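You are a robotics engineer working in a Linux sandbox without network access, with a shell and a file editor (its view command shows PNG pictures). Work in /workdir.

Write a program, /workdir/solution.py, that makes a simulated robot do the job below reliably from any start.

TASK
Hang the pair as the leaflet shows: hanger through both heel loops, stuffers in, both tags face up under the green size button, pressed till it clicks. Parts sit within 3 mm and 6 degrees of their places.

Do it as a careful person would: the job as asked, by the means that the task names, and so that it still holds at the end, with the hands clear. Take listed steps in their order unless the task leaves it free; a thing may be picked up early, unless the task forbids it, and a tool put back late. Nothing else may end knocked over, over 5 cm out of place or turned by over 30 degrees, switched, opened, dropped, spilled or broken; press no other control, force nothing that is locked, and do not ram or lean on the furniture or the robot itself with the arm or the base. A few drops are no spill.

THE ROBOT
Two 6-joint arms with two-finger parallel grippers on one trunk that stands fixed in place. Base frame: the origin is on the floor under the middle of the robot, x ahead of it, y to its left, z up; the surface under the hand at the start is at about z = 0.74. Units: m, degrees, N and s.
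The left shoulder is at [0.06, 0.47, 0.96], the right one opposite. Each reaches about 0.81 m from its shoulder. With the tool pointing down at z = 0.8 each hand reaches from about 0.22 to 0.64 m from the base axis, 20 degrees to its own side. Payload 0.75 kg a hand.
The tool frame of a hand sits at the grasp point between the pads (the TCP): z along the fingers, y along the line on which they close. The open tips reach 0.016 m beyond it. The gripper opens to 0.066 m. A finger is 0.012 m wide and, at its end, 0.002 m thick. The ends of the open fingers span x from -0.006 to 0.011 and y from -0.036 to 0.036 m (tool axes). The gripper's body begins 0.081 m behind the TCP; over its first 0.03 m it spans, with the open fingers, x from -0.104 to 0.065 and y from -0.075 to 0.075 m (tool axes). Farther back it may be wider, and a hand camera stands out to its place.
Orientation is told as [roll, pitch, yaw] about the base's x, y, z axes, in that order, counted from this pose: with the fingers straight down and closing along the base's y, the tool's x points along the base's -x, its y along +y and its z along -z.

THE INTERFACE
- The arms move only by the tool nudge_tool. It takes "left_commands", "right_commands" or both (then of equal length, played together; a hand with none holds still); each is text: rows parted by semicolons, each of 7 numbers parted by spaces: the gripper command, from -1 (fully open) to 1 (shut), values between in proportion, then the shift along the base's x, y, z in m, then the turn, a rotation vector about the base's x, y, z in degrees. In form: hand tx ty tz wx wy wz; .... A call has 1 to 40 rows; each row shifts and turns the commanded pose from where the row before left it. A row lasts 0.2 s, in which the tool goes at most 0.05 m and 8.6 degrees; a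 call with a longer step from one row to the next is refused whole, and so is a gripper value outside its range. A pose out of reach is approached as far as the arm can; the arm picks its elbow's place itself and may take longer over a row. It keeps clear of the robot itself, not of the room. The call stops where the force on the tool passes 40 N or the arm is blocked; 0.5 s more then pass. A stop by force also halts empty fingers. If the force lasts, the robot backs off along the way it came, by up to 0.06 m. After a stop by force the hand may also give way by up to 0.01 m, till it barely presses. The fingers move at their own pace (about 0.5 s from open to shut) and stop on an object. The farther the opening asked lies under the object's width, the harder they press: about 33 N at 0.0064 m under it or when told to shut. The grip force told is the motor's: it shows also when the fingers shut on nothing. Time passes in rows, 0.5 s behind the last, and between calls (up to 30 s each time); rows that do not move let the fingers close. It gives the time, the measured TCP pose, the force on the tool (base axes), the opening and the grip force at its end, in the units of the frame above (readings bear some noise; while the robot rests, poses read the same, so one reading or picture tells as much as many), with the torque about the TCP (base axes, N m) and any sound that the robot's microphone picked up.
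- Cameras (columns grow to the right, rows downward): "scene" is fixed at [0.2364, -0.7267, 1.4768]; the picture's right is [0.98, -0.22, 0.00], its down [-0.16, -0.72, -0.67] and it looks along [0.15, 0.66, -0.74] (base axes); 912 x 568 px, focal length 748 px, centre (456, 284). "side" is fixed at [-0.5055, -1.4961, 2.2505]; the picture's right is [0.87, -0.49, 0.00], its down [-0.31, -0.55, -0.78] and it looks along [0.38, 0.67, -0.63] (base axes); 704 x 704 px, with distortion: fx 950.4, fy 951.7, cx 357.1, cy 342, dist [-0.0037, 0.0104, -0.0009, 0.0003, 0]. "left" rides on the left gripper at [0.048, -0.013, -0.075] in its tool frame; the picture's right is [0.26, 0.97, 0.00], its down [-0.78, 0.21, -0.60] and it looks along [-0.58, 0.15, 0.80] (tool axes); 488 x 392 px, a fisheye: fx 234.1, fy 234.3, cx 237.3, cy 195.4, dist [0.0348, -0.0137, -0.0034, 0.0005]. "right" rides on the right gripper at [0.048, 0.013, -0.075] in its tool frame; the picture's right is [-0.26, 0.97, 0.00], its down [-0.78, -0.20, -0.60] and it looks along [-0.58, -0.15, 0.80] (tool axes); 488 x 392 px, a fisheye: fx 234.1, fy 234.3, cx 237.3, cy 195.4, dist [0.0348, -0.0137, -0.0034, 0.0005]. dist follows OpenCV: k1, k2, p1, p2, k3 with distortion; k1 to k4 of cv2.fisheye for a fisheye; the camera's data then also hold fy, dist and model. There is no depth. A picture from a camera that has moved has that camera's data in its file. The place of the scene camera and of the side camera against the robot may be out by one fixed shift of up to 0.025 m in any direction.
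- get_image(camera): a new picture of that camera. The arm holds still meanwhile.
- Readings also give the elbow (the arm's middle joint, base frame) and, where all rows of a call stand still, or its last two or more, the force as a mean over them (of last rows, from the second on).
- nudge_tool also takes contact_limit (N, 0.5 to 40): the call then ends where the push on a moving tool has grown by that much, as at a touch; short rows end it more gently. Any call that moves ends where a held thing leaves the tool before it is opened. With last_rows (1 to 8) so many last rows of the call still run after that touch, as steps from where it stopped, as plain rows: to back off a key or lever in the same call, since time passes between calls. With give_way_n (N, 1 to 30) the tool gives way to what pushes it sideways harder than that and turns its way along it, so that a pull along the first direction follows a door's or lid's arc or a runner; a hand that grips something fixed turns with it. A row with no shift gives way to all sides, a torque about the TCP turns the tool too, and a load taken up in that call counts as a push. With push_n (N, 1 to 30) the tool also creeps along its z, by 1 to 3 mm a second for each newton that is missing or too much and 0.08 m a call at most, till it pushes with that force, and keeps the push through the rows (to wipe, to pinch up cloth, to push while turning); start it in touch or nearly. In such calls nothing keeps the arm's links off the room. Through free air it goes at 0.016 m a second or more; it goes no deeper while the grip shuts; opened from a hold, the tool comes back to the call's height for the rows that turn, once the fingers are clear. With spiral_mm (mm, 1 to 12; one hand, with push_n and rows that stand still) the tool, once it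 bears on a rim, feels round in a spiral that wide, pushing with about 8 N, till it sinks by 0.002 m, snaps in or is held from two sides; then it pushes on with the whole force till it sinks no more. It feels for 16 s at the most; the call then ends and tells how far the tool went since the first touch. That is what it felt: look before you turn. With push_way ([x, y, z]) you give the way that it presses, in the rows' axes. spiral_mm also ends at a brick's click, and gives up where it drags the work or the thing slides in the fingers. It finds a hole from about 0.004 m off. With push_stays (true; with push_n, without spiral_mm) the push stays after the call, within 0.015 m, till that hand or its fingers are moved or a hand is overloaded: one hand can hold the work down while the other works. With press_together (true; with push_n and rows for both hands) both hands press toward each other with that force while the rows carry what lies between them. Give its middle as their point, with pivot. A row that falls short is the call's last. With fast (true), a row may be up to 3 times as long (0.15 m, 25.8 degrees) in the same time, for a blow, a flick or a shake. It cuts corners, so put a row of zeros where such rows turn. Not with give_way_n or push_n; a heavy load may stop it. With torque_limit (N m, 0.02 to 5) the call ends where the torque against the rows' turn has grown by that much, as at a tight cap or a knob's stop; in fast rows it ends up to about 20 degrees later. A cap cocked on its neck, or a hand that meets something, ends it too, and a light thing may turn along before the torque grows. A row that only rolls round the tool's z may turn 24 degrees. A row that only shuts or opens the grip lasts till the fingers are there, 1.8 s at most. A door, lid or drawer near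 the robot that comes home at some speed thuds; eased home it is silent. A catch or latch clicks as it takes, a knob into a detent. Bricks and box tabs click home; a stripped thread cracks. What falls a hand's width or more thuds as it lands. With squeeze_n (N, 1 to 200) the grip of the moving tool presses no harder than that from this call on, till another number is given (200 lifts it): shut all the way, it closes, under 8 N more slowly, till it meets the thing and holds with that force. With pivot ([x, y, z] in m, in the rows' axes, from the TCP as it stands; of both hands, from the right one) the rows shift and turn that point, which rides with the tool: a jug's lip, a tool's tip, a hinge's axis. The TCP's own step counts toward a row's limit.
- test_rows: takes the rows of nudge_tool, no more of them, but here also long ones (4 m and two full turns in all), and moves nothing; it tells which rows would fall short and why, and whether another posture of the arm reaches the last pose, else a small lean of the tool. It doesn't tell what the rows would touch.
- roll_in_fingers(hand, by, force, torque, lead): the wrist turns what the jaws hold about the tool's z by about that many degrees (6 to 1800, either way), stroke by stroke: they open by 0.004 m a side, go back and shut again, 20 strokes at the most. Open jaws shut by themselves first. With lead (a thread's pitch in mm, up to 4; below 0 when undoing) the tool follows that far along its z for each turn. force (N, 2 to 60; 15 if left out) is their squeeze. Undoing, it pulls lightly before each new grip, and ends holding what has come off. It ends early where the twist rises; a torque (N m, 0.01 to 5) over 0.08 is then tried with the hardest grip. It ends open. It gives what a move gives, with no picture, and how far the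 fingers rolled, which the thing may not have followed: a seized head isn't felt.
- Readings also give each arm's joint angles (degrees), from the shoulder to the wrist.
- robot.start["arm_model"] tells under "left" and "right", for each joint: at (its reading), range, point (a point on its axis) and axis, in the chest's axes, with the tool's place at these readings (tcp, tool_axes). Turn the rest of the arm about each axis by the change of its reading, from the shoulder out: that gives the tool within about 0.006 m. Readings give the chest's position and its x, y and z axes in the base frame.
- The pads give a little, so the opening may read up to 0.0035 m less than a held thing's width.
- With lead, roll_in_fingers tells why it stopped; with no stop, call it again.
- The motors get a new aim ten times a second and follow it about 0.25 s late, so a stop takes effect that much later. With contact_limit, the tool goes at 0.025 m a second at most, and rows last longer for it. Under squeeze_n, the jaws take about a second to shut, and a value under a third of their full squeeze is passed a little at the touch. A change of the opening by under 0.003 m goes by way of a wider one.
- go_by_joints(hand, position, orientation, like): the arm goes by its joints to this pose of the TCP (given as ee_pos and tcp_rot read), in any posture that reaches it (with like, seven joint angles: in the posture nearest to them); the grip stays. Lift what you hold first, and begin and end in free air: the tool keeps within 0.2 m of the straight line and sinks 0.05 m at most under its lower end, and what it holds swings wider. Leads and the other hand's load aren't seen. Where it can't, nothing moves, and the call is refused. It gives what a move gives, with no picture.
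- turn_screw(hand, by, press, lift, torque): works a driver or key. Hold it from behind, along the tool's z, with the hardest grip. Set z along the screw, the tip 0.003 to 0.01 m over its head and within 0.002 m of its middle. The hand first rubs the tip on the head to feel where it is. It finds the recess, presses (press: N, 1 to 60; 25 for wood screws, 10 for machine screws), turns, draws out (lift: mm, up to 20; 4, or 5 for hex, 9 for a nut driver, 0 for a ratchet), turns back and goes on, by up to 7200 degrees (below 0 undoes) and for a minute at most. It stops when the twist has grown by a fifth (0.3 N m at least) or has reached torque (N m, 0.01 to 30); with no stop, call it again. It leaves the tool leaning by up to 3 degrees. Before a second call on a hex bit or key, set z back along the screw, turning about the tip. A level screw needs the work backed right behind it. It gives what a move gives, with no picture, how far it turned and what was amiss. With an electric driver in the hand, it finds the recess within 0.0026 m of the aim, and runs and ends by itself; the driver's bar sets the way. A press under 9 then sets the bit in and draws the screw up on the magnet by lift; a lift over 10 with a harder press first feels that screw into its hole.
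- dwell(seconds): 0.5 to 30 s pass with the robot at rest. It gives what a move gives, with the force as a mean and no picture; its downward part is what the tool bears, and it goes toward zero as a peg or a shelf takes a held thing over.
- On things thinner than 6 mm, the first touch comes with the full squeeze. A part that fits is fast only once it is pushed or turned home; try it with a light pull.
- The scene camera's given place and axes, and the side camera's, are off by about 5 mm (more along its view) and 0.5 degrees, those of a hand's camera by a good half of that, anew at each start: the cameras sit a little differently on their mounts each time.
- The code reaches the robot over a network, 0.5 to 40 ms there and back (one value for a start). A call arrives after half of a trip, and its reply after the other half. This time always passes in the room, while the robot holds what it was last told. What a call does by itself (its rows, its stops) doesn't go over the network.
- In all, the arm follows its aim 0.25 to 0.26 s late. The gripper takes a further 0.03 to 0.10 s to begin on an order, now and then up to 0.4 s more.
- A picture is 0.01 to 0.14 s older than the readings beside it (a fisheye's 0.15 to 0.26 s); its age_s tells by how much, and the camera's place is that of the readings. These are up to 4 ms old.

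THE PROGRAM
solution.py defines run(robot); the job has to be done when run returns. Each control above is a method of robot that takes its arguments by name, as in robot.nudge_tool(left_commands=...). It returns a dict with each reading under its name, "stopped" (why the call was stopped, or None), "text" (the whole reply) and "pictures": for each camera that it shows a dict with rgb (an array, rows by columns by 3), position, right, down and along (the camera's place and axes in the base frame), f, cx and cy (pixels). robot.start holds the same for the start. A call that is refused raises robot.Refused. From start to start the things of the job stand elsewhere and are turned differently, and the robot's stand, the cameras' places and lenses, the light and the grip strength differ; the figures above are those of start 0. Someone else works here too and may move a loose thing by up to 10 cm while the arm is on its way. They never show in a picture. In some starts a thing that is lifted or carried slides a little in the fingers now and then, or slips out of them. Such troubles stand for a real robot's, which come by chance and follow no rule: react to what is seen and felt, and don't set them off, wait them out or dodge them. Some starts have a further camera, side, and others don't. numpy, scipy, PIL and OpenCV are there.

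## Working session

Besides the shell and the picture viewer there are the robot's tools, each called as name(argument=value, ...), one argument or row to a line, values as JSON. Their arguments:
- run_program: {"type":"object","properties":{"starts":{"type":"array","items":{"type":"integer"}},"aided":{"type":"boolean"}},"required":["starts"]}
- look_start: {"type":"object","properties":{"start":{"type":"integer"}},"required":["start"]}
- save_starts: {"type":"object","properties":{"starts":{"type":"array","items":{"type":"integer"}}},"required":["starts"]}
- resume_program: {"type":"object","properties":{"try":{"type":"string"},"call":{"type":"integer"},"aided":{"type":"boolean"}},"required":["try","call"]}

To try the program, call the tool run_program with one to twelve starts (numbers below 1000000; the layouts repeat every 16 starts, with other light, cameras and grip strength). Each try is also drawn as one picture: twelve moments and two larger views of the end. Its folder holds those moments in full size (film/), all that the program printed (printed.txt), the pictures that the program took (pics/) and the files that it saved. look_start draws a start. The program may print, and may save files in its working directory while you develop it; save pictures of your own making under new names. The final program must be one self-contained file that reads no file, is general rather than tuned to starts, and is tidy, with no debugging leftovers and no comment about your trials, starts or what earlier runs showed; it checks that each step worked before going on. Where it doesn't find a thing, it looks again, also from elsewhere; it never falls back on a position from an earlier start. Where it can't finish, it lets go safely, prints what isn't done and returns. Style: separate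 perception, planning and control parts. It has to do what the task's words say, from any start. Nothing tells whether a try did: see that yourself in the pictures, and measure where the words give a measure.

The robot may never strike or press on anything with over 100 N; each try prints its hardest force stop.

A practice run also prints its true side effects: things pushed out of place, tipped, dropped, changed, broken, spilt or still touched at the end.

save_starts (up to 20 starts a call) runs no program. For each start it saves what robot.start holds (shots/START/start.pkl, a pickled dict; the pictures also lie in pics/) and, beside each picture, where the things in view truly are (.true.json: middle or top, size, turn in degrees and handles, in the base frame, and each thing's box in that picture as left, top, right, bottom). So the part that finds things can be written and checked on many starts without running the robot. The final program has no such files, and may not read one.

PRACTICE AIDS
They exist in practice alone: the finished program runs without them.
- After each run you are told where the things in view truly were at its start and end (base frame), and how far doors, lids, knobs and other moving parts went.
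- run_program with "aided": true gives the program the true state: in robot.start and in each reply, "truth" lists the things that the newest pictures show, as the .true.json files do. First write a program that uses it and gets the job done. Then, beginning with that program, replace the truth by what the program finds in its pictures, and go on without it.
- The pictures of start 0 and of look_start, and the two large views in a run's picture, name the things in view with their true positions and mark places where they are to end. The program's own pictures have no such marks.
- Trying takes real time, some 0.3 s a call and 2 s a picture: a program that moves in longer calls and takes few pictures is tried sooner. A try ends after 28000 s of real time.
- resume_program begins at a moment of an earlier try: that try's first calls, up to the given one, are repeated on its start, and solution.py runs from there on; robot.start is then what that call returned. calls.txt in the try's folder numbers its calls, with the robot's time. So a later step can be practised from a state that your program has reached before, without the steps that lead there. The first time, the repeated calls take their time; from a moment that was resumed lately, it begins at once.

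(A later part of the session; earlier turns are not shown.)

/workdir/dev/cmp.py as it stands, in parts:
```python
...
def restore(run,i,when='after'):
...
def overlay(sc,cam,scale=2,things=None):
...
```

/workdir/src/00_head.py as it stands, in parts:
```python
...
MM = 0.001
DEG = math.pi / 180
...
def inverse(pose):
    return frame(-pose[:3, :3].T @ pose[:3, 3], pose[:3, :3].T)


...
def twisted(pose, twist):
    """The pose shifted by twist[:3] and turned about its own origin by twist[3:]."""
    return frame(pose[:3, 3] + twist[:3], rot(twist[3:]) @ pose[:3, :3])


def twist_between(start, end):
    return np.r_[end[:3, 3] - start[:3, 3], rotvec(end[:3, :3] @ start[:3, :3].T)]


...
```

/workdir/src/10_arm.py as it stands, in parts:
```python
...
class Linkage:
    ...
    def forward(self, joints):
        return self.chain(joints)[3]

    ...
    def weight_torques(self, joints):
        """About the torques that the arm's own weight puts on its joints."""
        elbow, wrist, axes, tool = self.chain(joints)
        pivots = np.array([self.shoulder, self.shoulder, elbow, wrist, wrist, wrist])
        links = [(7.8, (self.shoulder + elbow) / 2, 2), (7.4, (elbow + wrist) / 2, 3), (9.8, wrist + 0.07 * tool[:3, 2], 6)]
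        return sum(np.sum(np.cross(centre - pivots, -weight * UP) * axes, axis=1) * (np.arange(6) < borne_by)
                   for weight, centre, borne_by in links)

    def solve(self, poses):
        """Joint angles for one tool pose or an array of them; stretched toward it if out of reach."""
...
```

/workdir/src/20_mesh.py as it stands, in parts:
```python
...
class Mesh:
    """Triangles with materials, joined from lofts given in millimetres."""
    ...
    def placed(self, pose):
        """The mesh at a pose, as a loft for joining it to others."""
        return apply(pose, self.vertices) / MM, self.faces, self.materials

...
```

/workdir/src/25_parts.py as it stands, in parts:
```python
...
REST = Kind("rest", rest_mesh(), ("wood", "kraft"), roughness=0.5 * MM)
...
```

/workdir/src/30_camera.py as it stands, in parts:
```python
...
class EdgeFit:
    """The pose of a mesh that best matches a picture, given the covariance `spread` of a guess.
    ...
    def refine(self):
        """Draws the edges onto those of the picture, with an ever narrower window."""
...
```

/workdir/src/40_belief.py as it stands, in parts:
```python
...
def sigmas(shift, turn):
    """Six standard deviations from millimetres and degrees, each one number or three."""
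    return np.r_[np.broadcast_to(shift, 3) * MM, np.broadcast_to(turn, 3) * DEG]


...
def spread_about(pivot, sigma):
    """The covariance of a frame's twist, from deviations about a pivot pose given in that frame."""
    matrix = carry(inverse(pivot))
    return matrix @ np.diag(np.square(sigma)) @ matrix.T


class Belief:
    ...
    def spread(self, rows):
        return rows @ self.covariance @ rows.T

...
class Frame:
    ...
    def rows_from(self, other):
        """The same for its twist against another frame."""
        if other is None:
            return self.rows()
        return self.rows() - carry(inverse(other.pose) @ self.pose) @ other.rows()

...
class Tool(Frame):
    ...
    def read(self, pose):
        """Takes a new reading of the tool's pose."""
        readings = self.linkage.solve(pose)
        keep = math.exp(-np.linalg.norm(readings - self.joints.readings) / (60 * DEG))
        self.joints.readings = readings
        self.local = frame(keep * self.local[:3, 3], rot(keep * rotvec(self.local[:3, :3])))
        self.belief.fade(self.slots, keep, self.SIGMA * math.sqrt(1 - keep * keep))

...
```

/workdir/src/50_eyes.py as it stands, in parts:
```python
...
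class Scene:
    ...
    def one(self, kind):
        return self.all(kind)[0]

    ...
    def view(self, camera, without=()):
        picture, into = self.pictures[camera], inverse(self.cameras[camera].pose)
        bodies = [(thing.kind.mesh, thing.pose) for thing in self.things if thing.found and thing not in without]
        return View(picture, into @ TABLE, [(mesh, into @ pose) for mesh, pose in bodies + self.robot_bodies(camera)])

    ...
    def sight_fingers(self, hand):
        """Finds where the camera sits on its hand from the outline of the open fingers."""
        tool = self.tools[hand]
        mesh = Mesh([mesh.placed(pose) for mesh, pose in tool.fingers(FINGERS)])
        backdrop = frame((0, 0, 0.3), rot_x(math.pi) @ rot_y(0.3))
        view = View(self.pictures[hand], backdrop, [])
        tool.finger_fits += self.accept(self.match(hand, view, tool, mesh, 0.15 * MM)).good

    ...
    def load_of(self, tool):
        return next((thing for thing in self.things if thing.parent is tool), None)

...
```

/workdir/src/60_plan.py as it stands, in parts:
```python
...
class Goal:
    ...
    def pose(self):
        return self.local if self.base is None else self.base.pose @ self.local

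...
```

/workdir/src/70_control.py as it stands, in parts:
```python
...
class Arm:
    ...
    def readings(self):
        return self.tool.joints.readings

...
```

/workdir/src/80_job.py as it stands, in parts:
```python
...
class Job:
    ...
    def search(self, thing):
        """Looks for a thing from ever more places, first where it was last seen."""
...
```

```bash
cd /workdir; head -22 runs/018_start0/log.txt | sed 's/  */ /g; s/\[ /[/g' | cut -c1-200; cd dev; python cmp.py 018_start0 v 4 6
```

```text
 0.0 discover jig ['scene', 'side', 'left', 'right'] True [339. -53. 740.] 0 tilt 0
 0.0 discover rest ['scene', 'side', 'left', 'right'] True [301. 245. 740.] -7 tilt 0
 0.0 discover left shoe ['scene', 'side', 'left', 'right'] True [475. 1. 740.] 92 tilt 0
 0.0 discover left shoe ['scene', 'side', 'left', 'right'] True [382. -447. 740.] 103 tilt 0
 0.0 discover stuffer ['scene', 'side', 'left', 'right'] True [255. -254. 740.] 155 tilt 0
 0.0 discover stuffer ['scene', 'side', 'left', 'right'] True [358. -180. 740.] 15 tilt 0
 0.0 discover green button ['scene', 'side', 'left', 'right'] True [201. 328. 740.] -0 tilt 0
 0.0 discover yellow button ['scene', 'side', 'left', 'right'] True [421. 215. 740.] -0 tilt 0
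 0.0 discover red button ['scene', 'side', 'left', 'right'] True [461. 273. 740.] -0 tilt 0
 13.4 mv l n19 277.4mm err [1.5 -1.7 0.7] [-0.1 -0. 0.2] dq [-9. -9. 9. -0.1 -0.12 9. ] qe [0.29 0.29 -0.36 -0. -0.03 0.09] trim [-0.1 0.03 -0.03 0.09] el 122 F [2.0, -0.6, -2.8]
 19.1 mv r n19 224.1mm err [0.6 1.5 1.5] [0.2 0.1 -0.2] dq [9. -9. 9. 0.16 -9. -9. ] qe [-0.16 0.13 -0.39 0.1 0.06 0.02] trim [-0.06 0.04 -0.02 0.12] el 122 F [0.9, 1.2, -1.6]
 19.1 pic 1 call 7 scene 0.2s lef:0.58/260/1 res:0.59/202/1 jig:0.75/260/0 rig:0.53/260/2 han:0.38/134/0 stu:0.47/74/0 stu:0.54/72/0 bar:0.63/121/0 kra:0.67/121/0 yel:0.51/23/0 red:0.42/22/0 gre:0.37/
 19.1 pic 2 call 8 side 0.2s res:0.53/16/0 lef:0.57/260/1 rig:0.57/190/0 jig:0.59/15/0 stu:-0.17/12/0! stu:0.10/31/1! red:-0.19/9/0!
 19.1 pic 3 call 9 scene 0.3s lef:0.59/260/1 res:0.59/208/0 jig:0.75/260/0 rig:0.55/260/1 han:0.38/134/0 stu:0.47/74/0 stu:0.54/72/0 bar:0.62/121/0 kra:0.66/121/0 yel:0.52/23/0 red:0.39/22/0 gre:0.38/
 19.1 CARRY hanger left final tip [-28. 0. 8.] lean 20c roll 0 cost 2.3 from [324. 307. 762.] -7 to [335. -56. 810.] 0 call 9
 34.5 mv l n33 289.5mm err [2. -1.9 0.5] [-0.2 -0.5 -0.3] dq [9. 9. 9. -9. -9. 9.] qe [-0.18 0.13 -0.21 -0.47 -0.36 0.65] trim [-0.14 0.03 -0.15 0.12] el 142 F [5.1, -3.7, -3.3]
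 34.5 pic 4 call 12 left 0.6s res:0.04/146/22!! jig:0.07/56/0!! kra:0.20/99/14! lef:-0.03/27/2!! bar:0.30/40/9 gre:0.05/39/0! stu:-0.09/31/0!! *han:-0.00/260/9!!
 34.5 pic 5 call 13 scene 0.2s lef:0.58/260/1 res:0.64/207/0 jig:0.74/260/0 rig:0.56/260/1 han:0.39/133/0 stu:0.45/74/0 stu:0.57/72/0 bar:0.61/120/0 kra:0.62/121/0 yel:0.55/22/0 red:0.38/22/0 gre:0.33
 37.6 mv l n6 36.4mm err [-1.6 0.5 -0.8] [0.1 0.1 -0.1] dq [1.07 7.04 1.53 -7.8 -6.84 9. ] qe [-0.07 -0. 0.27 -0.07 -0.17 0.13] trim [-0.14 0.01 -0.15 0.04] el 144 F [-2.2, 1.9, -3.7]
 38.9 mv l n1 1.6mm err [-0.1 -0.6 0.3] [-0.1 0.1 -0.2] dq [0.37 0. 0. -1.37 0.07 1.55] qe [-0.01 0.03 -0.09 -0.13 0.22 0.23] trim [-0.14 0.01 -0.15 0.04] el 144 F [2.9, -0.7, -2.7]
 38.9 pic 6 call 16 left 0.5s res:0.08/199/22!! jig:0.06/59/1!! kra:0.21/98/7! bar:0.35/36/7 lef:-0.17/12/0! gre:0.01/78/0!! stu:-0.09/27/0!! *han:0.00/260/6!!
 38.9 pic 7 call 17 scene 0.4s lef:0.59/260/0 res:0.63/204/0 jig:0.76/260/0 rig:0.54/260/0 han:0.39/132/0 stu:0.45/74/0 stu:0.57/72/0 bar:0.61/120/0 kra:0.58/121/0 yel:0.56/23/0 red:0.38/22/0 gre:0.36
```

View /workdir/v/o.png

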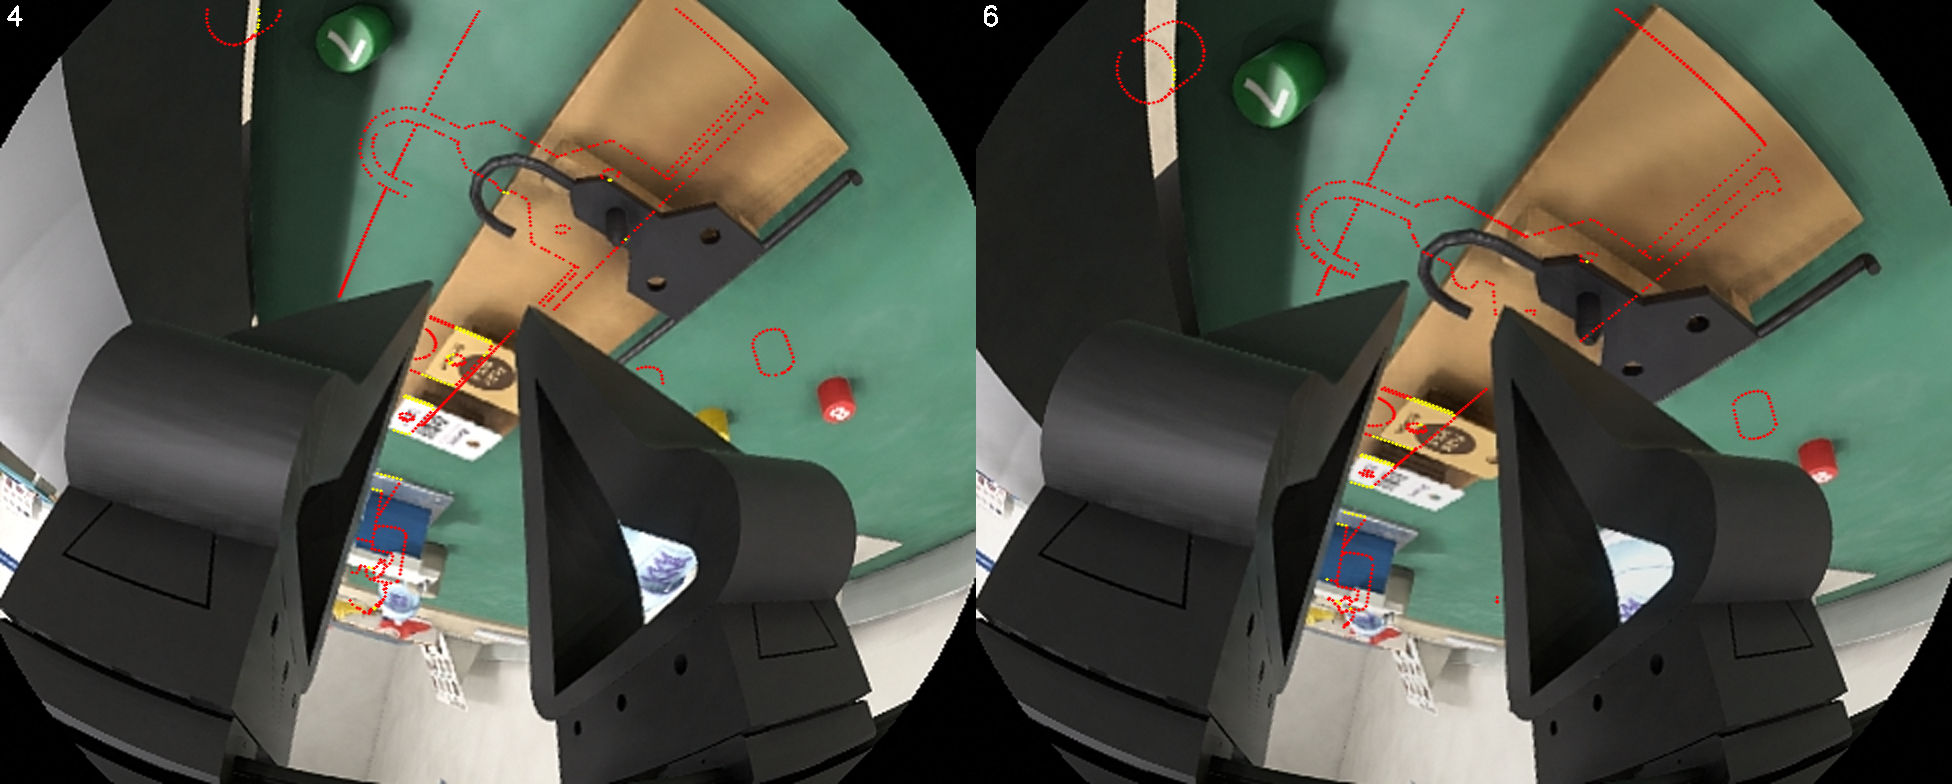

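```bash
cd /workdir/dev; cat > u1.py <<'E'
from cmp import *
import os
for run in sys.argv[1:]:
    n=len(os.listdir(f'/workdir/runs/{run}/st'))
    for i in (1,min(n,40),n):
        sc,d,pic=restore(run,i,'before')
        for h,t in sc.tools.items():
            sl=t.joints.slots; print(run,i,h,t.joints.offsets/DEG,'sd',np.sqrt(np.diag(sc.belief.covariance)[sl])/DEG,'ff',t.finger_fits)
E
python u1.py 018_start0 018_start7 018_start14 017_start1 017_start3 016_start0 016_start8
```

```text
018_start0 1 left [-0.42 -0.09 -0.34 -2.24 -3.3   1.91] sd [0.53 0.67 1.01 0.52 0.68 0.81] ff 1
018_start0 1 right [-0.18  0.    0.5  -1.19 -0.74  0.78] sd [0.58 0.68 0.97 0.51 0.66 0.81] ff 1
018_start0 40 left [-0.2  -0.83 -0.05 -1.64 -2.61  3.02] sd [0.43 0.52 0.72 0.34 0.37 0.63] ff 5
018_start0 40 right [-0.04  0.62 -0.37 -1.22 -0.7   1.28] sd [0.51 0.57 0.84 0.5  0.65 0.74] ff 1
018_start0 130 left [-0.2  -0.51 -0.41 -1.56 -2.23  2.98] sd [0.16 0.24 0.3  0.16 0.2  0.29] ff 5
018_start0 130 right [ 0.15  0.29 -0.12 -1.14 -0.86  1.63] sd [0.15 0.16 0.24 0.16 0.22 0.25] ff 5
018_start7 1 left [-0.83 -0.93  0.91  2.15 -3.75 -1.52] sd [0.57 0.77 0.9  0.5  0.62 0.84] ff 1
018_start7 1 right [ 0.31  0.49 -0.21 -0.81 -0.63 -2.46] sd [0.52 0.65 1.14 0.49 0.75 0.8 ] ff 1
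018_start7 40 left [-1.45  0.29 -0.09  2.48 -4.64 -2.06] sd [0.29 0.26 0.4  0.22 0.29 0.38] ff 5
018_start7 40 right [-0.79  0.69 -0.46 -0.93 -0.71 -3.56] sd [0.32 0.6  1.06 0.48 0.74 0.64] ff 1
018_start7 166 left [-1.66  0.49 -0.31  2.57 -4.37 -2.17] sd [0.25 0.21 0.34 0.17 0.24 0.32] ff 5
018_start7 166 right [-0.7   0.45 -0.12 -0.93 -0.73 -3.31] sd [0.3  0.58 1.03 0.48 0.74 0.62] ff 1
018_start14 1 left [ 1.1   0.13 -0.68 -0.56  2.5  -1.31] sd [0.55 0.67 1.1  0.51 0.76 0.87] ff 1
018_start14 1 right [ 0.31 -0.79 -0.13  2.79 -1.77  0.82] sd [0.57 0.73 0.94 0.5  0.67 0.81] ff 1
018_start14 40 left [ 1.85 -0.16 -0.27 -0.38  2.58 -0.41] sd [0.39 0.63 1.05 0.49 0.75 0.71] ff 1
018_start14 40 right [ 0.05 -0.44  0.14  2.82 -2.26  0.6 ] sd [0.31 0.3  0.51 0.22 0.31 0.36] ff 2
018_start14 177 left [ 1.74 -0.19 -0.25 -0.41  2.64 -0.49] sd [0.35 0.62 1.04 0.49 0.75 0.7 ] ff 1
018_start14 177 right [ 0.13 -0.42  0.06  2.75 -2.13  0.82] sd [0.28 0.16 0.27 0.11 0.15 0.2 ] ff 5
017_start1 1 left [-0.29 -0.3   0.04 -1.84 -1.2   1.14] sd [0.6  0.68 0.96 0.52 0.67 0.88] ff 1
017_start1 1 right [-0.16  0.08  0.03 -1.62  1.   -2.8 ] sd [0.6  0.7  0.93 0.47 0.63 0.88] ff 1
017_start1 40 left [ 0.07 -0.54  0.59 -1.85 -1.69  1.97] sd [0.22 0.37 0.58 0.3  0.36 0.47] ff 5
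017_start1 40 right [ 0.    0.65 -0.64 -1.33  1.36 -2.38] sd [0.23 0.27 0.45 0.21 0.3  0.36] ff 5
017_start1 96 left [ 0.   -0.58  0.66 -1.85 -1.71  2.03] sd [0.21 0.37 0.57 0.3  0.35 0.46] ff 5
017_start1 96 right [ 0.14  0.45 -0.3  -1.45  1.19 -2.05] sd [0.21 0.22 0.37 0.18 0.24 0.3 ] ff 5
017_start3 1 left [-1.21  0.2  -0.01  3.12 -0.98  0.78] sd [0.5  0.65 1.17 0.5  0.75 0.81] ff 1
017_start3 1 right [-0.33  0.07 -0.19  0.32  0.51  1.67] sd [0.57 0.75 0.9  0.48 0.61 0.85] ff 1
017_start3 40 left [-1.38  0.28 -0.11  3.1  -0.96  0.56] sd [0.31 0.62 1.11 0.49 0.75 0.64] ff 1
017_start3 40 right [-0.26  0.21 -0.16  0.2   0.67  1.72] sd [0.28 0.25 0.38 0.18 0.23 0.29] ff 5
017_start3 123 left [-1.5   0.29 -0.11  3.06 -0.94  0.36] sd [0.28 0.61 1.1  0.48 0.75 0.63] ff 1
017_start3 123 right [-0.15  0.16 -0.03  0.19  0.66  1.76] sd [0.25 0.15 0.23 0.12 0.16 0.19] ff 5
016_start0 1 left [-0.42 -0.09 -0.34 -2.24 -3.3   1.91] sd [0.53 0.67 1.01 0.52 0.68 0.81] ff 1
016_start0 1 right [-0.18  0.    0.5  -1.19 -0.74  0.78] sd [0.58 0.68 0.97 0.51 0.66 0.81] ff 1
016_start0 40 left [-0.41 -0.81  0.83 -1.59 -4.    2.31] sd [0.23 0.35 0.55 0.29 0.37 0.51] ff 4
016_start0 40 right [ 0.06  0.21  0.02 -1.15 -0.78  1.21] sd [0.24 0.25 0.42 0.18 0.26 0.3 ] ff 5
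016_start0 85 left [-0.42 -0.78  0.78 -1.57 -3.98  2.3 ] sd [0.21 0.34 0.54 0.29 0.37 0.5 ] ff 4
016_start0 85 right [-0.01  0.18  0.14 -0.99 -0.78  1.18] sd [0.22 0.18 0.31 0.14 0.2  0.24] ff 5
016_start8 1 left [ 0.44 -0.44  0.32  0.1   0.81 -2.46] sd [0.55 0.67 1.03 0.51 0.68 0.84] ff 1
016_start8 1 right [-0.85 -0.76  0.84  3.34 -0.34  0.02] sd [0.55 0.7  0.97 0.5  0.66 0.78] ff 1
016_start8 17 left [ 0.24 -0.32  0.4  -0.15  0.43 -2.37] sd [0.34 0.39 0.64 0.28 0.4  0.51] ff 5
016_start8 17 right [-0.94 -0.74  0.82  3.39 -0.24  0.12] sd [0.45 0.6  0.86 0.49 0.65 0.69] ff 1
016_start8 17 left [ 0.24 -0.32  0.4  -0.15  0.43 -2.37] sd [0.34 0.39 0.64 0.28 0.4  0.51] ff 5
016_start8 17 right [-0.94 -0.74  0.82  3.39 -0.24  0.12] sd [0.45 0.6  0.86 0.49 0.65 0.69] ff 1
```

```bash
cd /workdir/dev; cat > u2.py <<'E'
from cmp import *
run,i=sys.argv[1],int(sys.argv[2])
sc,d,pic=restore(run,i,'before'); cam=d['camera']; tool=sc.tools[cam]
q0=tool.joints.readings.copy(); p0=tool.pose
tool.read(pic.told_pose@inverse(tool.told_mount)); print('read change',(tool.joints.readings-q0)/DEG, q0/DEG)
a=overlay(sc,cam)
c0=tool.camera.pose; 
if tool.finger_fits<5: sc.sight_fingers(cam)
e=twist_between(c0,tool.camera.pose); print('fingers moved cam',e[:3]/MM,e[3:]/DEG)
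b=overlay(sc,cam)
for t in sc.things:
    R=t.rows_from(tool.camera); C=sc.belief.spread(R); print(t.name,np.sqrt(np.diag(C))[:3]/MM,np.sqrt(np.diag(C))[3:]/DEG)
cv2.imwrite('/workdir/v/o.png',np.hstack([a,b])[...,::-1])
E
python u2.py 018_start0 4
```

```text
read change [-0.1  -0.14  0.17  0.2  -0.06 -0.22] [-21.3    0.54 142.14 -32.16  35.26  87.41]
fingers moved cam [ 0.17 -0.17  0.05] [ 0.08 -0.03 -0.03]
jig [6.28 3.27 4.74] [0.61 0.72 0.74]
rest [4.09 3.24 2.32] [0.62 0.71 0.74]
right shoe [4.03 5.82 4.51] [0.73 0.6  0.75]
left shoe [ 3.45 10.68  8.57] [0.74 0.59 0.74]
hanger [3.93 3.26 2.08] [0.67 0.74 0.76]
kraft tag [4.17 3.2  2.55] [0.67 0.75 0.84]
barcode tag [4.52 3.17 3.03] [0.67 0.75 0.8 ]
stuffer [7.83 4.49 6.84] [0.68 0.67 1.69]
stuffer [7.54 3.4  5.92] [0.59 0.74 1.69]
green button [4.05 3.67 2.34] [0.62 0.73 3.04]
yellow button [4.26 3.76 2.82] [0.62 0.73 3.06]
red button [4.11 4.27 2.89] [0.62 0.73 3.12]
```

View /workdir/v/o.png

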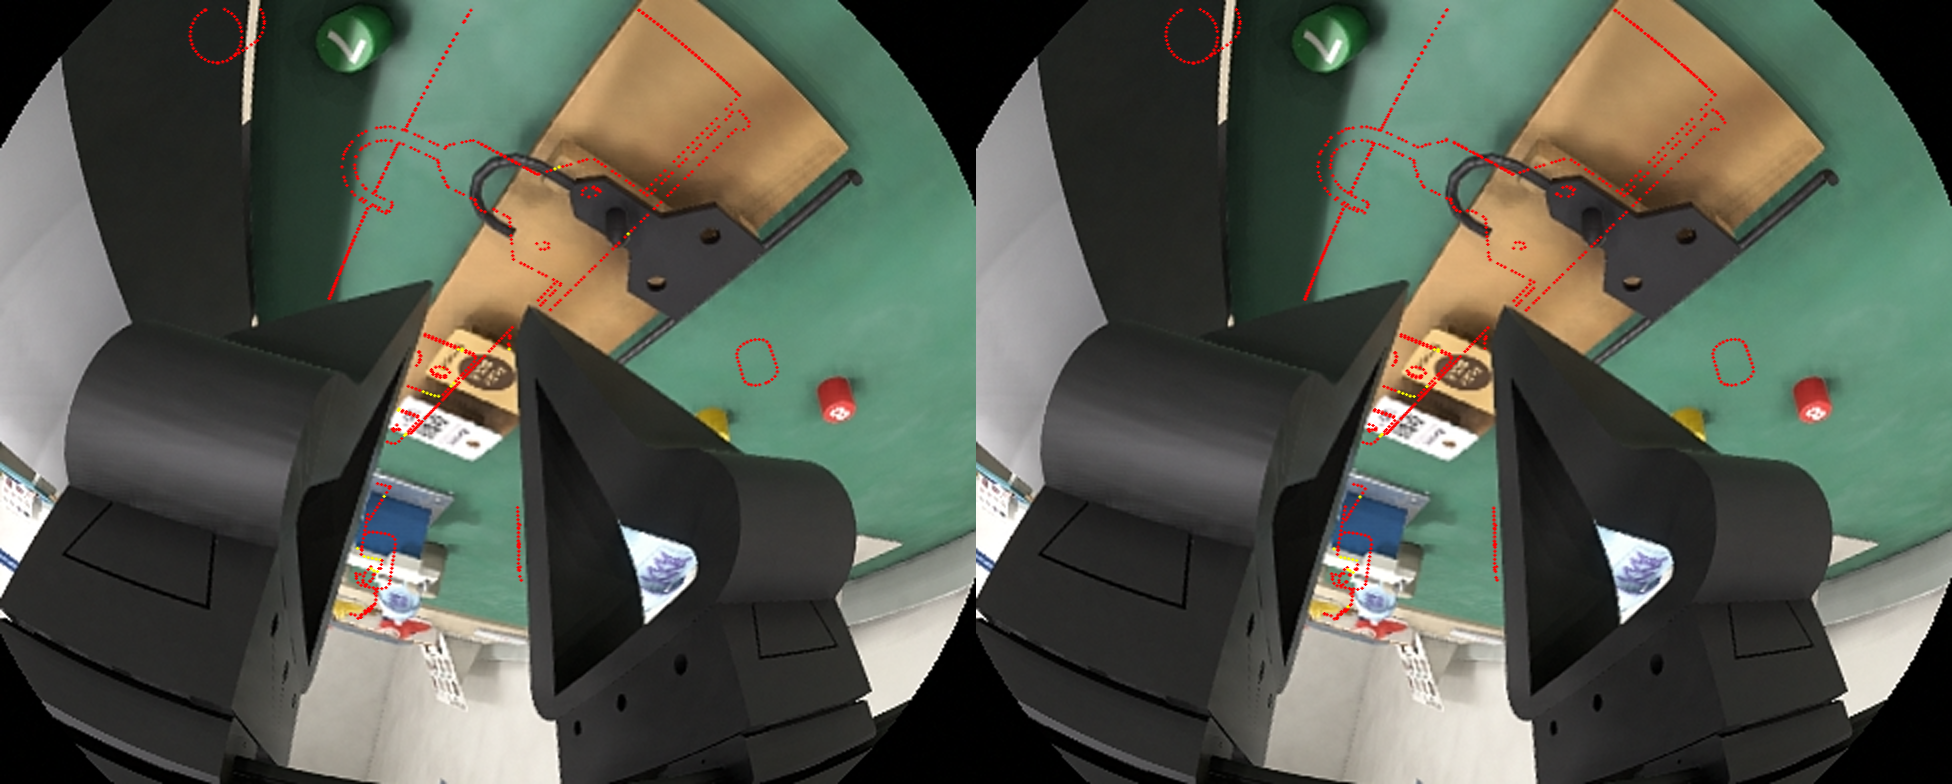

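```bash
cd /workdir/dev; cat > u3.py <<'E'
from cmp import *
run=sys.argv[1]
for i in map(int,sys.argv[2:]):
    sc,d,pic=restore(run,i,'before'); cam=d['camera']; tool=sc.tools[cam]
    tool.read(pic.told_pose@inverse(tool.told_mount))
    best=None
    C=tool.camera.pose; things=[t for t in sc.things if t.found and not t.held]
    mesh=Mesh([t.kind.mesh.placed(inverse(sc.one(REST).pose)@t.pose) for t in things]); view=sc.view(cam,things)
    rng=np.random.default_rng(0)
    for k in range(60):
        tw=rng.normal(size=6)*sigmas(14,3); G=inverse(twisted(C,tw))@sc.one(REST).pose
        f=EdgeFit(view,mesh,G,spread_about(inverse(G),sigmas(8,2)),.4*MM).search().refine()
        if best is None or f.merit>best.merit: best=f
    for k in range(3): best=EdgeFit(view,mesh,best.pose,spread_about(inverse(best.pose),sigmas(4,1)),.4*MM).refine()
    T=sc.one(REST).pose@inverse(best.pose)@inverse(tool.camera.local)
    e=twist_between(tool.pose,T); R=tool.linkage.forward(tool.joints.readings); e2=twist_between(R,T)
    print(i,'merit %.2f'%best.merit,'q',tool.joints.readings/DEG,'vs est',e[:3]/MM,e[3:]/DEG,'vs read',e2[:3]/MM,e2[3:]/DEG,'dq',(tool.linkage.solve(T)-tool.joints.readings)/DEG)
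E
python u3.py 018_start0 4 10; grep -n "left" ../runs/018_start0/calls.txt | sed -n 1,14p | cut -c1-260; grep "pic .* left" ../runs/018_start0/log.txt | cut -c1-150 | sed -n 8,24p
```

```text
4 merit 0.55 q [-21.4    0.4  142.31 -31.97  35.2   87.19] vs est [-31.96  -5.71  -0.44] [-1.12  5.88 -2.74] vs read [-19.09 -11.35   2.48] [-2.24  2.27 -2.09] dq [-1.78 -0.94  1.4  -3.78  2.06  2.8 ]
10 merit 0.48 q [-20.27  11.23 143.79 -44.61  25.95 102.  ] vs est [-29.53  -2.74  -3.03] [-1.45  5.17 -1.71] vs read [-17.27  -7.71   2.52] [-2.48  2.02 -2.06] dq [-0.66 -0.66  1.6  -4.33  2.49  4.89]
  82.8   pic 18 call 65 left 0.5s res:0.10/201/17!! rig:-0.08/50/0!! jig:0.03/54/2!! kra:0.23/96/6! bar:0.30/37/1 lef:-0.23/6/0! gre:0.06/43/0! stu:-0
  90.3   pic 20 call 73 left 0.4s res:0.13/163/22!! rig:-0.08/45/0!! jig:0.05/59/1!! kra:0.22/97/3! bar:0.35/32/2 lef:-0.24/5/0! gre:0.03/57/0!! stu:-
 105.2   pic 23 call 80 left 0.3s res:0.21/260/25!! rig:0.52/74/6 kra:0.49/238/8 bar:0.64/150/24 gre:0.19/44/1! *han:0.66/260/3
 117.4   pic 25 call 85 left 0.4s res:-0.01/154/7!! kra:-0.11/28/0!! gre:0.02/48/6!! *han:-0.03/260/4!!
 121.1   pic 27 call 90 left 0.3s res:-0.00/101/7!! gre:0.04/47/3!! *han:-0.02/260/5!!
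 123.5   pic 29 call 94 left 0.2s res:-0.01/106/8!! kra:-0.09/39/0!! gre:0.05/47/3!! *han:-0.02/260/8!!
 126.8   pic 31 call 98 left 0.3s res:0.01/103/13!! gre:0.03/52/6!! *han:-0.02/260/15!!
 128.5   pic 33 call 101 left 0.2s res:-0.00/154/15!! gre:0.03/52/6!! *han:-0.02/260/2!!
 143.8   pic 36 call 109 left 0.2s res:0.25/260/14! rig:0.53/90/8 kra:0.52/249/10 bar:0.72/174/5 gre:0.23/52/0! *han:0.68/260/38!
 157.0   pic 38 call 115 left 0.5s res:-0.04/154/0!! rig:-0.09/42/0!! jig:0.07/55/0!! kra:0.22/78/14! bar:0.25/30/13! lef:-0.16/13/0! gre:0.03/59/1!! 
 160.7   pic 40 call 119 left 0.3s res:-0.03/245/2!! rig:-0.09/38/0!! jig:0.06/23/5! kra:0.10/120/5!! bar:0.08/32/23! lef:-0.30/3/0! gre:0.06/45/1!! s
 169.1   pic 43 call 126 left 0.4s res:0.03/225/24!! jig:0.04/59/3!! kra:0.23/83/6! lef:-0.03/23/3! bar:0.27/29/3! gre:0.01/59/0!! stu:-0.09/25/1!! *h
 173.2   pic 45 call 130 left 0.4s res:-0.03/260/3!! jig:0.04/56/1!! kra:0.21/85/18! bar:0.24/38/17! lef:-0.17/12/0! gre:0.01/79/0!! stu:-0.07/24/1!! 
 175.0   pic 47 call 133 left 0.4s res:-0.03/260/1!! rig:-0.08/46/0!! jig:0.11/40/2! kra:0.34/69/16 bar:0.24/40/3! lef:-0.18/10/0! gre:0.02/58/4!! stu
 176.8   pic 49 call 136 left 0.5s res:-0.04/156/0!! rig:-0.10/29/0!! jig:0.04/57/2!! kra:0.25/101/2! bar:0.25/40/3! lef:-0.20/8/0! gre:0.01/74/2!! st
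 188.1   pic 51 call 148 left 0.5s res:-0.04/209/0!! rig:-0.08/43/0!! jig:0.01/51/4!! kra:0.35/72/8 bar:0.25/35/2! lef:-0.27/4/0! gre:0.04/57/2!! stu:
 200.9   pic 53 call 162 left 0.3s res:-0.04/212/1!! rig:-0.07/50/0!! jig:0.02/41/1!! kra:0.33/72/3 bar:0.24/30/2! lef:-0.23/6/0! gre:0.05/50/2!! stu:
```

```bash
cd /workdir/dev; cat > u4.py <<'E'
from cmp import *
import os,re
for run in sys.argv[1:]:
    last=None; print(run)
    for l in open(f'/workdir/runs/{run}/log.txt'):
        m=re.search(r'pic (\d+) call \d+ (left|right) \S+ (.*)',l)
        if not m: continue
        good=[x for x in m[3].split() if '!' not in x and ':' in x]
        if len(good)<3: continue
        sc,d,pic=restore(run,int(m[1])); t=sc.tools[m[2]]; q=t.joints.readings
        if last is not None and np.abs(q-last).max()<15*DEG: continue
        last=q; dq=t.linkage.solve(t.pose)-q; tau=t.linkage.weight_torques(q)
        print(' ',m[1],m[2][0],'q',np.round(q/DEG),'dq',np.round(dq/DEG,1),'tau',np.round(tau[3:5],2),'maxsurp',max(float(x.split('/')[2].rstrip('!')) for x in good), 'held' if sc.load_of(t) else '')
E
python u4.py 016_start0 018_start0 018_start7 018_start14 017_start1 | sed 's/  */ /g'
```

```text
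016_start0
 4 l q [-35. 0. 140. 7. 34. -19.] dq [-0.4 -0.8 1. -2.3 -4. 3.1] tau [-0.03 0.06] maxsurp 7.0 
 9 l q [-71. 41. 68. 25. 63. -70.] dq [-0.2 -1. 1.2 -1.6 -4.5 2.3] tau [-0.25 0.07] maxsurp 2.0 held
 17 r q [ 45. 48. 52. 21. 63. 127.] dq [ 0.3 0.3 -0.3 -1.8 -0.3 1.6] tau [-0.22 0.17] maxsurp 1.0 
 28 r q [ 41. 28. 104. -33. 50. -78.] dq [ 0.1 0.2 -0.1 -1.1 -0.3 1. ] tau [ 0.21 -0.07] maxsurp 3.0 held
 38 r q [ 60. 55. 48. -18. 69. -116.] dq [ 0. 0.4 -0.4 -0.9 -0.4 1.2] tau [0.2 0.08] maxsurp 1.0 held
 50 r q [ 46. 18. 106. -2. 52. -151.] dq [-0. 0.1 0.2 -1.1 -0.8 1.4] tau [0.02 0.05] maxsurp 4.0 
 55 r q [ 50. 21. 108. -5. 52. -87.] dq [ 0. 0.3 -0.1 -1. -0.4 1.1] tau [ 0.03 -0.01] maxsurp 3.0 held
 62 r q [ 29. 23. 93. 1. 64. -112.] dq [ 0.1 0.3 -0.1 -1. -0.6 1.3] tau [-0.01 -0.01] maxsurp 2.0 
 67 r q [ 44. 36. 81. 1. 64. -138.] dq [-0.1 0. 0.5 -0.9 -1.1 1.3] tau [-0.01 -0.01] maxsurp 1.0 held
 76 r q [ 53. 18. 106. -11. 57. -80.] dq [-0. 0.2 0.3 -0.9 -0.8 1.2] tau [ 0.09 -0.03] maxsurp 2.0 
 81 r q [ 56. 43. 53. -7. 77. -123.] dq [-0.1 -0.1 0.6 -0.7 -1. 1.1] tau [0.08 0.07] maxsurp 5.0 held
018_start0
 23 l q [-18. 4. 143. -32. 34. 4.] dq [-0.3 -0.7 0.9 -1.9 -4.1 3.6] tau [ 0.11 -0.06] maxsurp 24.0 
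 90 l q [-34. -11. 128. 2. 68. -3.] dq [-0.5 -1. 0.3 -2. -2.5 2.3] tau [-0.02 -0.05] maxsurp 10.0 
 94 r q [63. 25. 77. 1. 78. -1.] dq [ 0.3 0.4 -0.3 -1.2 -0.8 1.7] tau [-0.01 -0. ] maxsurp 2.0 
 96 r q [44. 37. 57. 1. 87. -2.] dq [ 0.2 0.4 -0.5 -1.2 -0.6 1.7] tau [-0.01 -0.01] maxsurp 2.0 
 97 r q [ 35. -17. 132. 1. 66. -2.] dq [ 0. 0.4 -0.1 -0.9 -0.8 1.3] tau [-0.01 -0.01] maxsurp 1.0 
 104 l q [-33. -12. 128. 2. 67. -3.] dq [-0.2 -0.5 -0.1 -2.1 -2.5 2.9] tau [-0.02 -0.04] maxsurp 5.0 
 108 r q [63. 25. 77. 1. 79. -2.] dq [ 0.2 0.4 -0.2 -1.2 -0.8 1.8] tau [-0.01 -0.01] maxsurp 2.0 
 110 r q [44. 37. 57. 1. 87. -2.] dq [ 0.2 0.2 -0.2 -1.2 -0.7 1.8] tau [-0.01 -0.01] maxsurp 2.0 
 111 r q [ 35. -17. 132. 1. 66. -2.] dq [-0. 0.5 -0.2 -0.9 -0.7 1.4] tau [-0.01 -0.01] maxsurp 1.0 
 118 l q [-34. -12. 128. 2. 67. -3.] dq [-0.3 -0.3 -0.4 -2. -2.5 3.1] tau [-0.02 -0.04] maxsurp 5.0 
 122 r q [63. 26. 76. 1. 79. -2.] dq [ 0.2 0.4 -0.3 -1.2 -0.8 1.8] tau [-0.01 -0.01] maxsurp 1.0 
 124 r q [44. 37. 57. 1. 86. -2.] dq [ 0.2 0.2 -0.2 -1.3 -0.8 1.8] tau [-0.01 -0.01] maxsurp 1.0 
 125 r q [ 35. -17. 132. 1. 66. -2.] dq [ 0. 0.4 -0.2 -0.9 -0.8 1.5] tau [-0.01 -0.01] maxsurp 1.0 
018_start7
 4 l q [ 2. -2. 142. -4. 40. 15.] dq [-0.9 -0.9 1.1 2.9 -4.7 -1.6] tau [0.02 0.01] maxsurp 4.0 
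 9 l q [-54. 37. 71. 1. 73. -54.] dq [-1.6 -0. 0.7 2.7 -5.3 -2.2] tau [-0.01 -0.02] maxsurp 6.0 held
 14 l q [-22. 1. 142. -1. 37. -12.] dq [-1.6 -0. 0.4 2.8 -5.1 -2.4] tau [ 0. -0.] maxsurp 2.0 
 19 l q [-49. 32. 81. -6. 68. 43.] dq [-1.7 0.1 0.2 2.4 -4.7 -2.2] tau [ 0.06 -0.01] maxsurp 2.0 held
 59 l q [-33. 6. 134. -4. 45. 6.] dq [-1.6 0.2 0. 2.7 -4.8 -2.5] tau [ 0.02 -0.06] maxsurp 3.0 
 64 l q [ -54. 46. 56. -3. 83. -144.] dq [-1.5 0. 0.4 2.9 -4.7 -2.4] tau [ 0.04 -0.05] maxsurp 5.0 held
018_start14
 11 r q [ 63. 56. 58. 7. 34. -15.] dq [ 0. -0.7 0.6 3.1 -2.2 0.7] tau [-0.04 0.35] maxsurp 6.0 
 25 r q [ 38. 20. 106. 25. 36. -61.] dq [-0.1 -0.8 0.6 3.3 -2.3 -0. ] tau [-0.13 0.17] maxsurp 4.0 held
 31 r q [ 62. 52. 56. -6. 69. -112.] dq [-0.2 -0.7 0.3 2.8 -2.2 0.1] tau [0.07 0.04] maxsurp 4.0 
 38 r q [ 49. 38. 73. -9. 74. -41.] dq [ 0.2 -0.6 0.1 2.9 -1.9 0.6] tau [ 0.1 -0.05] maxsurp 3.0 held
 43 r q [59. 41. 75. -8. 64. 66.] dq [ 0.3 0.3 -1.5 2.6 -1.3 0.8] tau [ 0.08 -0. ] maxsurp 5.0 
 48 r q [ 38. 26. 92. 3. 62. -55.] dq [-0. -0.6 0.1 2.7 -2. 0.5] tau [-0.02 -0. ] maxsurp 1.0 held
 55 r q [ 46. 40. 75. -15. 83. -41.] dq [ 0.2 -0.4 -0.4 2.7 -1.6 0.7] tau [ 0.16 -0.22] maxsurp 1.0 held
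 61 r q [ 51. 56. 55. -28. 107. -38.] dq [ 0.3 0.1 -0.9 2.7 -1.6 0.7] tau [ 0.29 -0.4 ] maxsurp 10.0 held
 64 r q [ 69. 43. 93. -71. 45. -68.] dq [ 0.1 -1. 1.2 1.9 -2.5 1.3] tau [ 0.32 -0.24] maxsurp 6.0 held
 69 r q [56. 44. 69. -7. 65. 47.] dq [ 0.4 -0.3 -0.3 2.4 -2. 0.9] tau [0.06 0.01] maxsurp 8.0 
 75 r q [ 41. 29. 87. -7. 70. 129.] dq [ 0. 0.3 -1.7 2.8 -1.1 0.6] tau [ 0.07 -0.07] maxsurp 14.0 held
 80 r q [39. 56. 48. 0. 82. 37.] dq [ 0.4 -0.1 -0.8 2.5 -1.5 1.3] tau [-0. -0.08] maxsurp 3.0 
 85 r q [40. 30. 84. 3. 67. 96.] dq [ 0.1 0.1 -1.2 2.6 -1.4 1.2] tau [-0.03 -0.02] maxsurp 7.0 held
 100 r q [ 39. 40. 67. -10. 74. 98.] dq [ 0.3 0.5 -1.6 2.7 -1.1 1. ] tau [ 0.11 -0.03] maxsurp 4.0 held
 105 r q [30. 43. 62. 12. 76. 82.] dq [ 0.1 0.5 -1.9 2.5 -1. 1.5] tau [-0.13 -0.01] maxsurp 9.0 held
 108 r q [33. 40. 69. 12. 60. 99.] dq [ 0. -0. -1. 2.5 -1.3 1.3] tau [-0.12 0.12] maxsurp 8.0 held
 114 r q [ 35. 40. 74. 16. 41. 113.] dq [-0. -0.4 -0.4 2.4 -1.7 1. ] tau [-0.11 0.27] maxsurp 12.0 held
 116 r q [ 39. 42. 72. 4. 33. 136.] dq [-0. -0.3 -0. 2.5 -2. 0.9] tau [-0.03 0.38] maxsurp 18.0 held
 121 r q [25. 49. 81. 16. 92. 17.] dq [ 0.2 0. -0.9 2.8 -1.7 1.3] tau [-0.14 -0.45] maxsurp 3.0 held
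 129 r q [ 46. 41. 68. -31. 43. -146.] dq [ 0.1 -0.8 0.8 2.8 -2.3 0.7] tau [0.23 0.26] maxsurp 3.0 held
017_start1
 4 l q [-20. 9. 131. -30. 35. -95.] dq [-0.3 -0.6 0.5 -1.4 -1.6 1. ] tau [0.13 0.01] maxsurp 2.0 
 11 l q [ -56. 43. 64. -12. 59. -142.] dq [ 0.3 -0.6 0.6 -2. -1.7 2.2] tau [0.12 0.16] maxsurp 2.0 held
 23 r q [54. 53. 49. -6. 60. 61.] dq [-0. 0.8 -0.8 -1.3 1.4 -2.5] tau [0.06 0.21] maxsurp 3.0 held
 26 r q [52. 48. 65. -6. 48. 60.] dq [-0. 0.9 -1.2 -1.3 1.7 -2.3] tau [0.05 0.22] maxsurp 3.0 held
 30 r q [ 39. 19. 101. -9. 63. -60.] dq [-0. 0.6 -0.5 -1.3 1.3 -2.4] tau [ 0.08 -0.04] maxsurp 4.0 
 36 r q [ 43. 36. 80. -7. 56. -131.] dq [-0. 0.8 -0.6 -1.1 1.3 -2.6] tau [0.07 0.09] maxsurp 3.0 held
 49 r q [ 59. 42. 61. -27. 63. -110.] dq [ 0. 0.5 -0.3 -1.1 1.1 -2.1] tau [0.27 0.14] maxsurp 3.0 held
```

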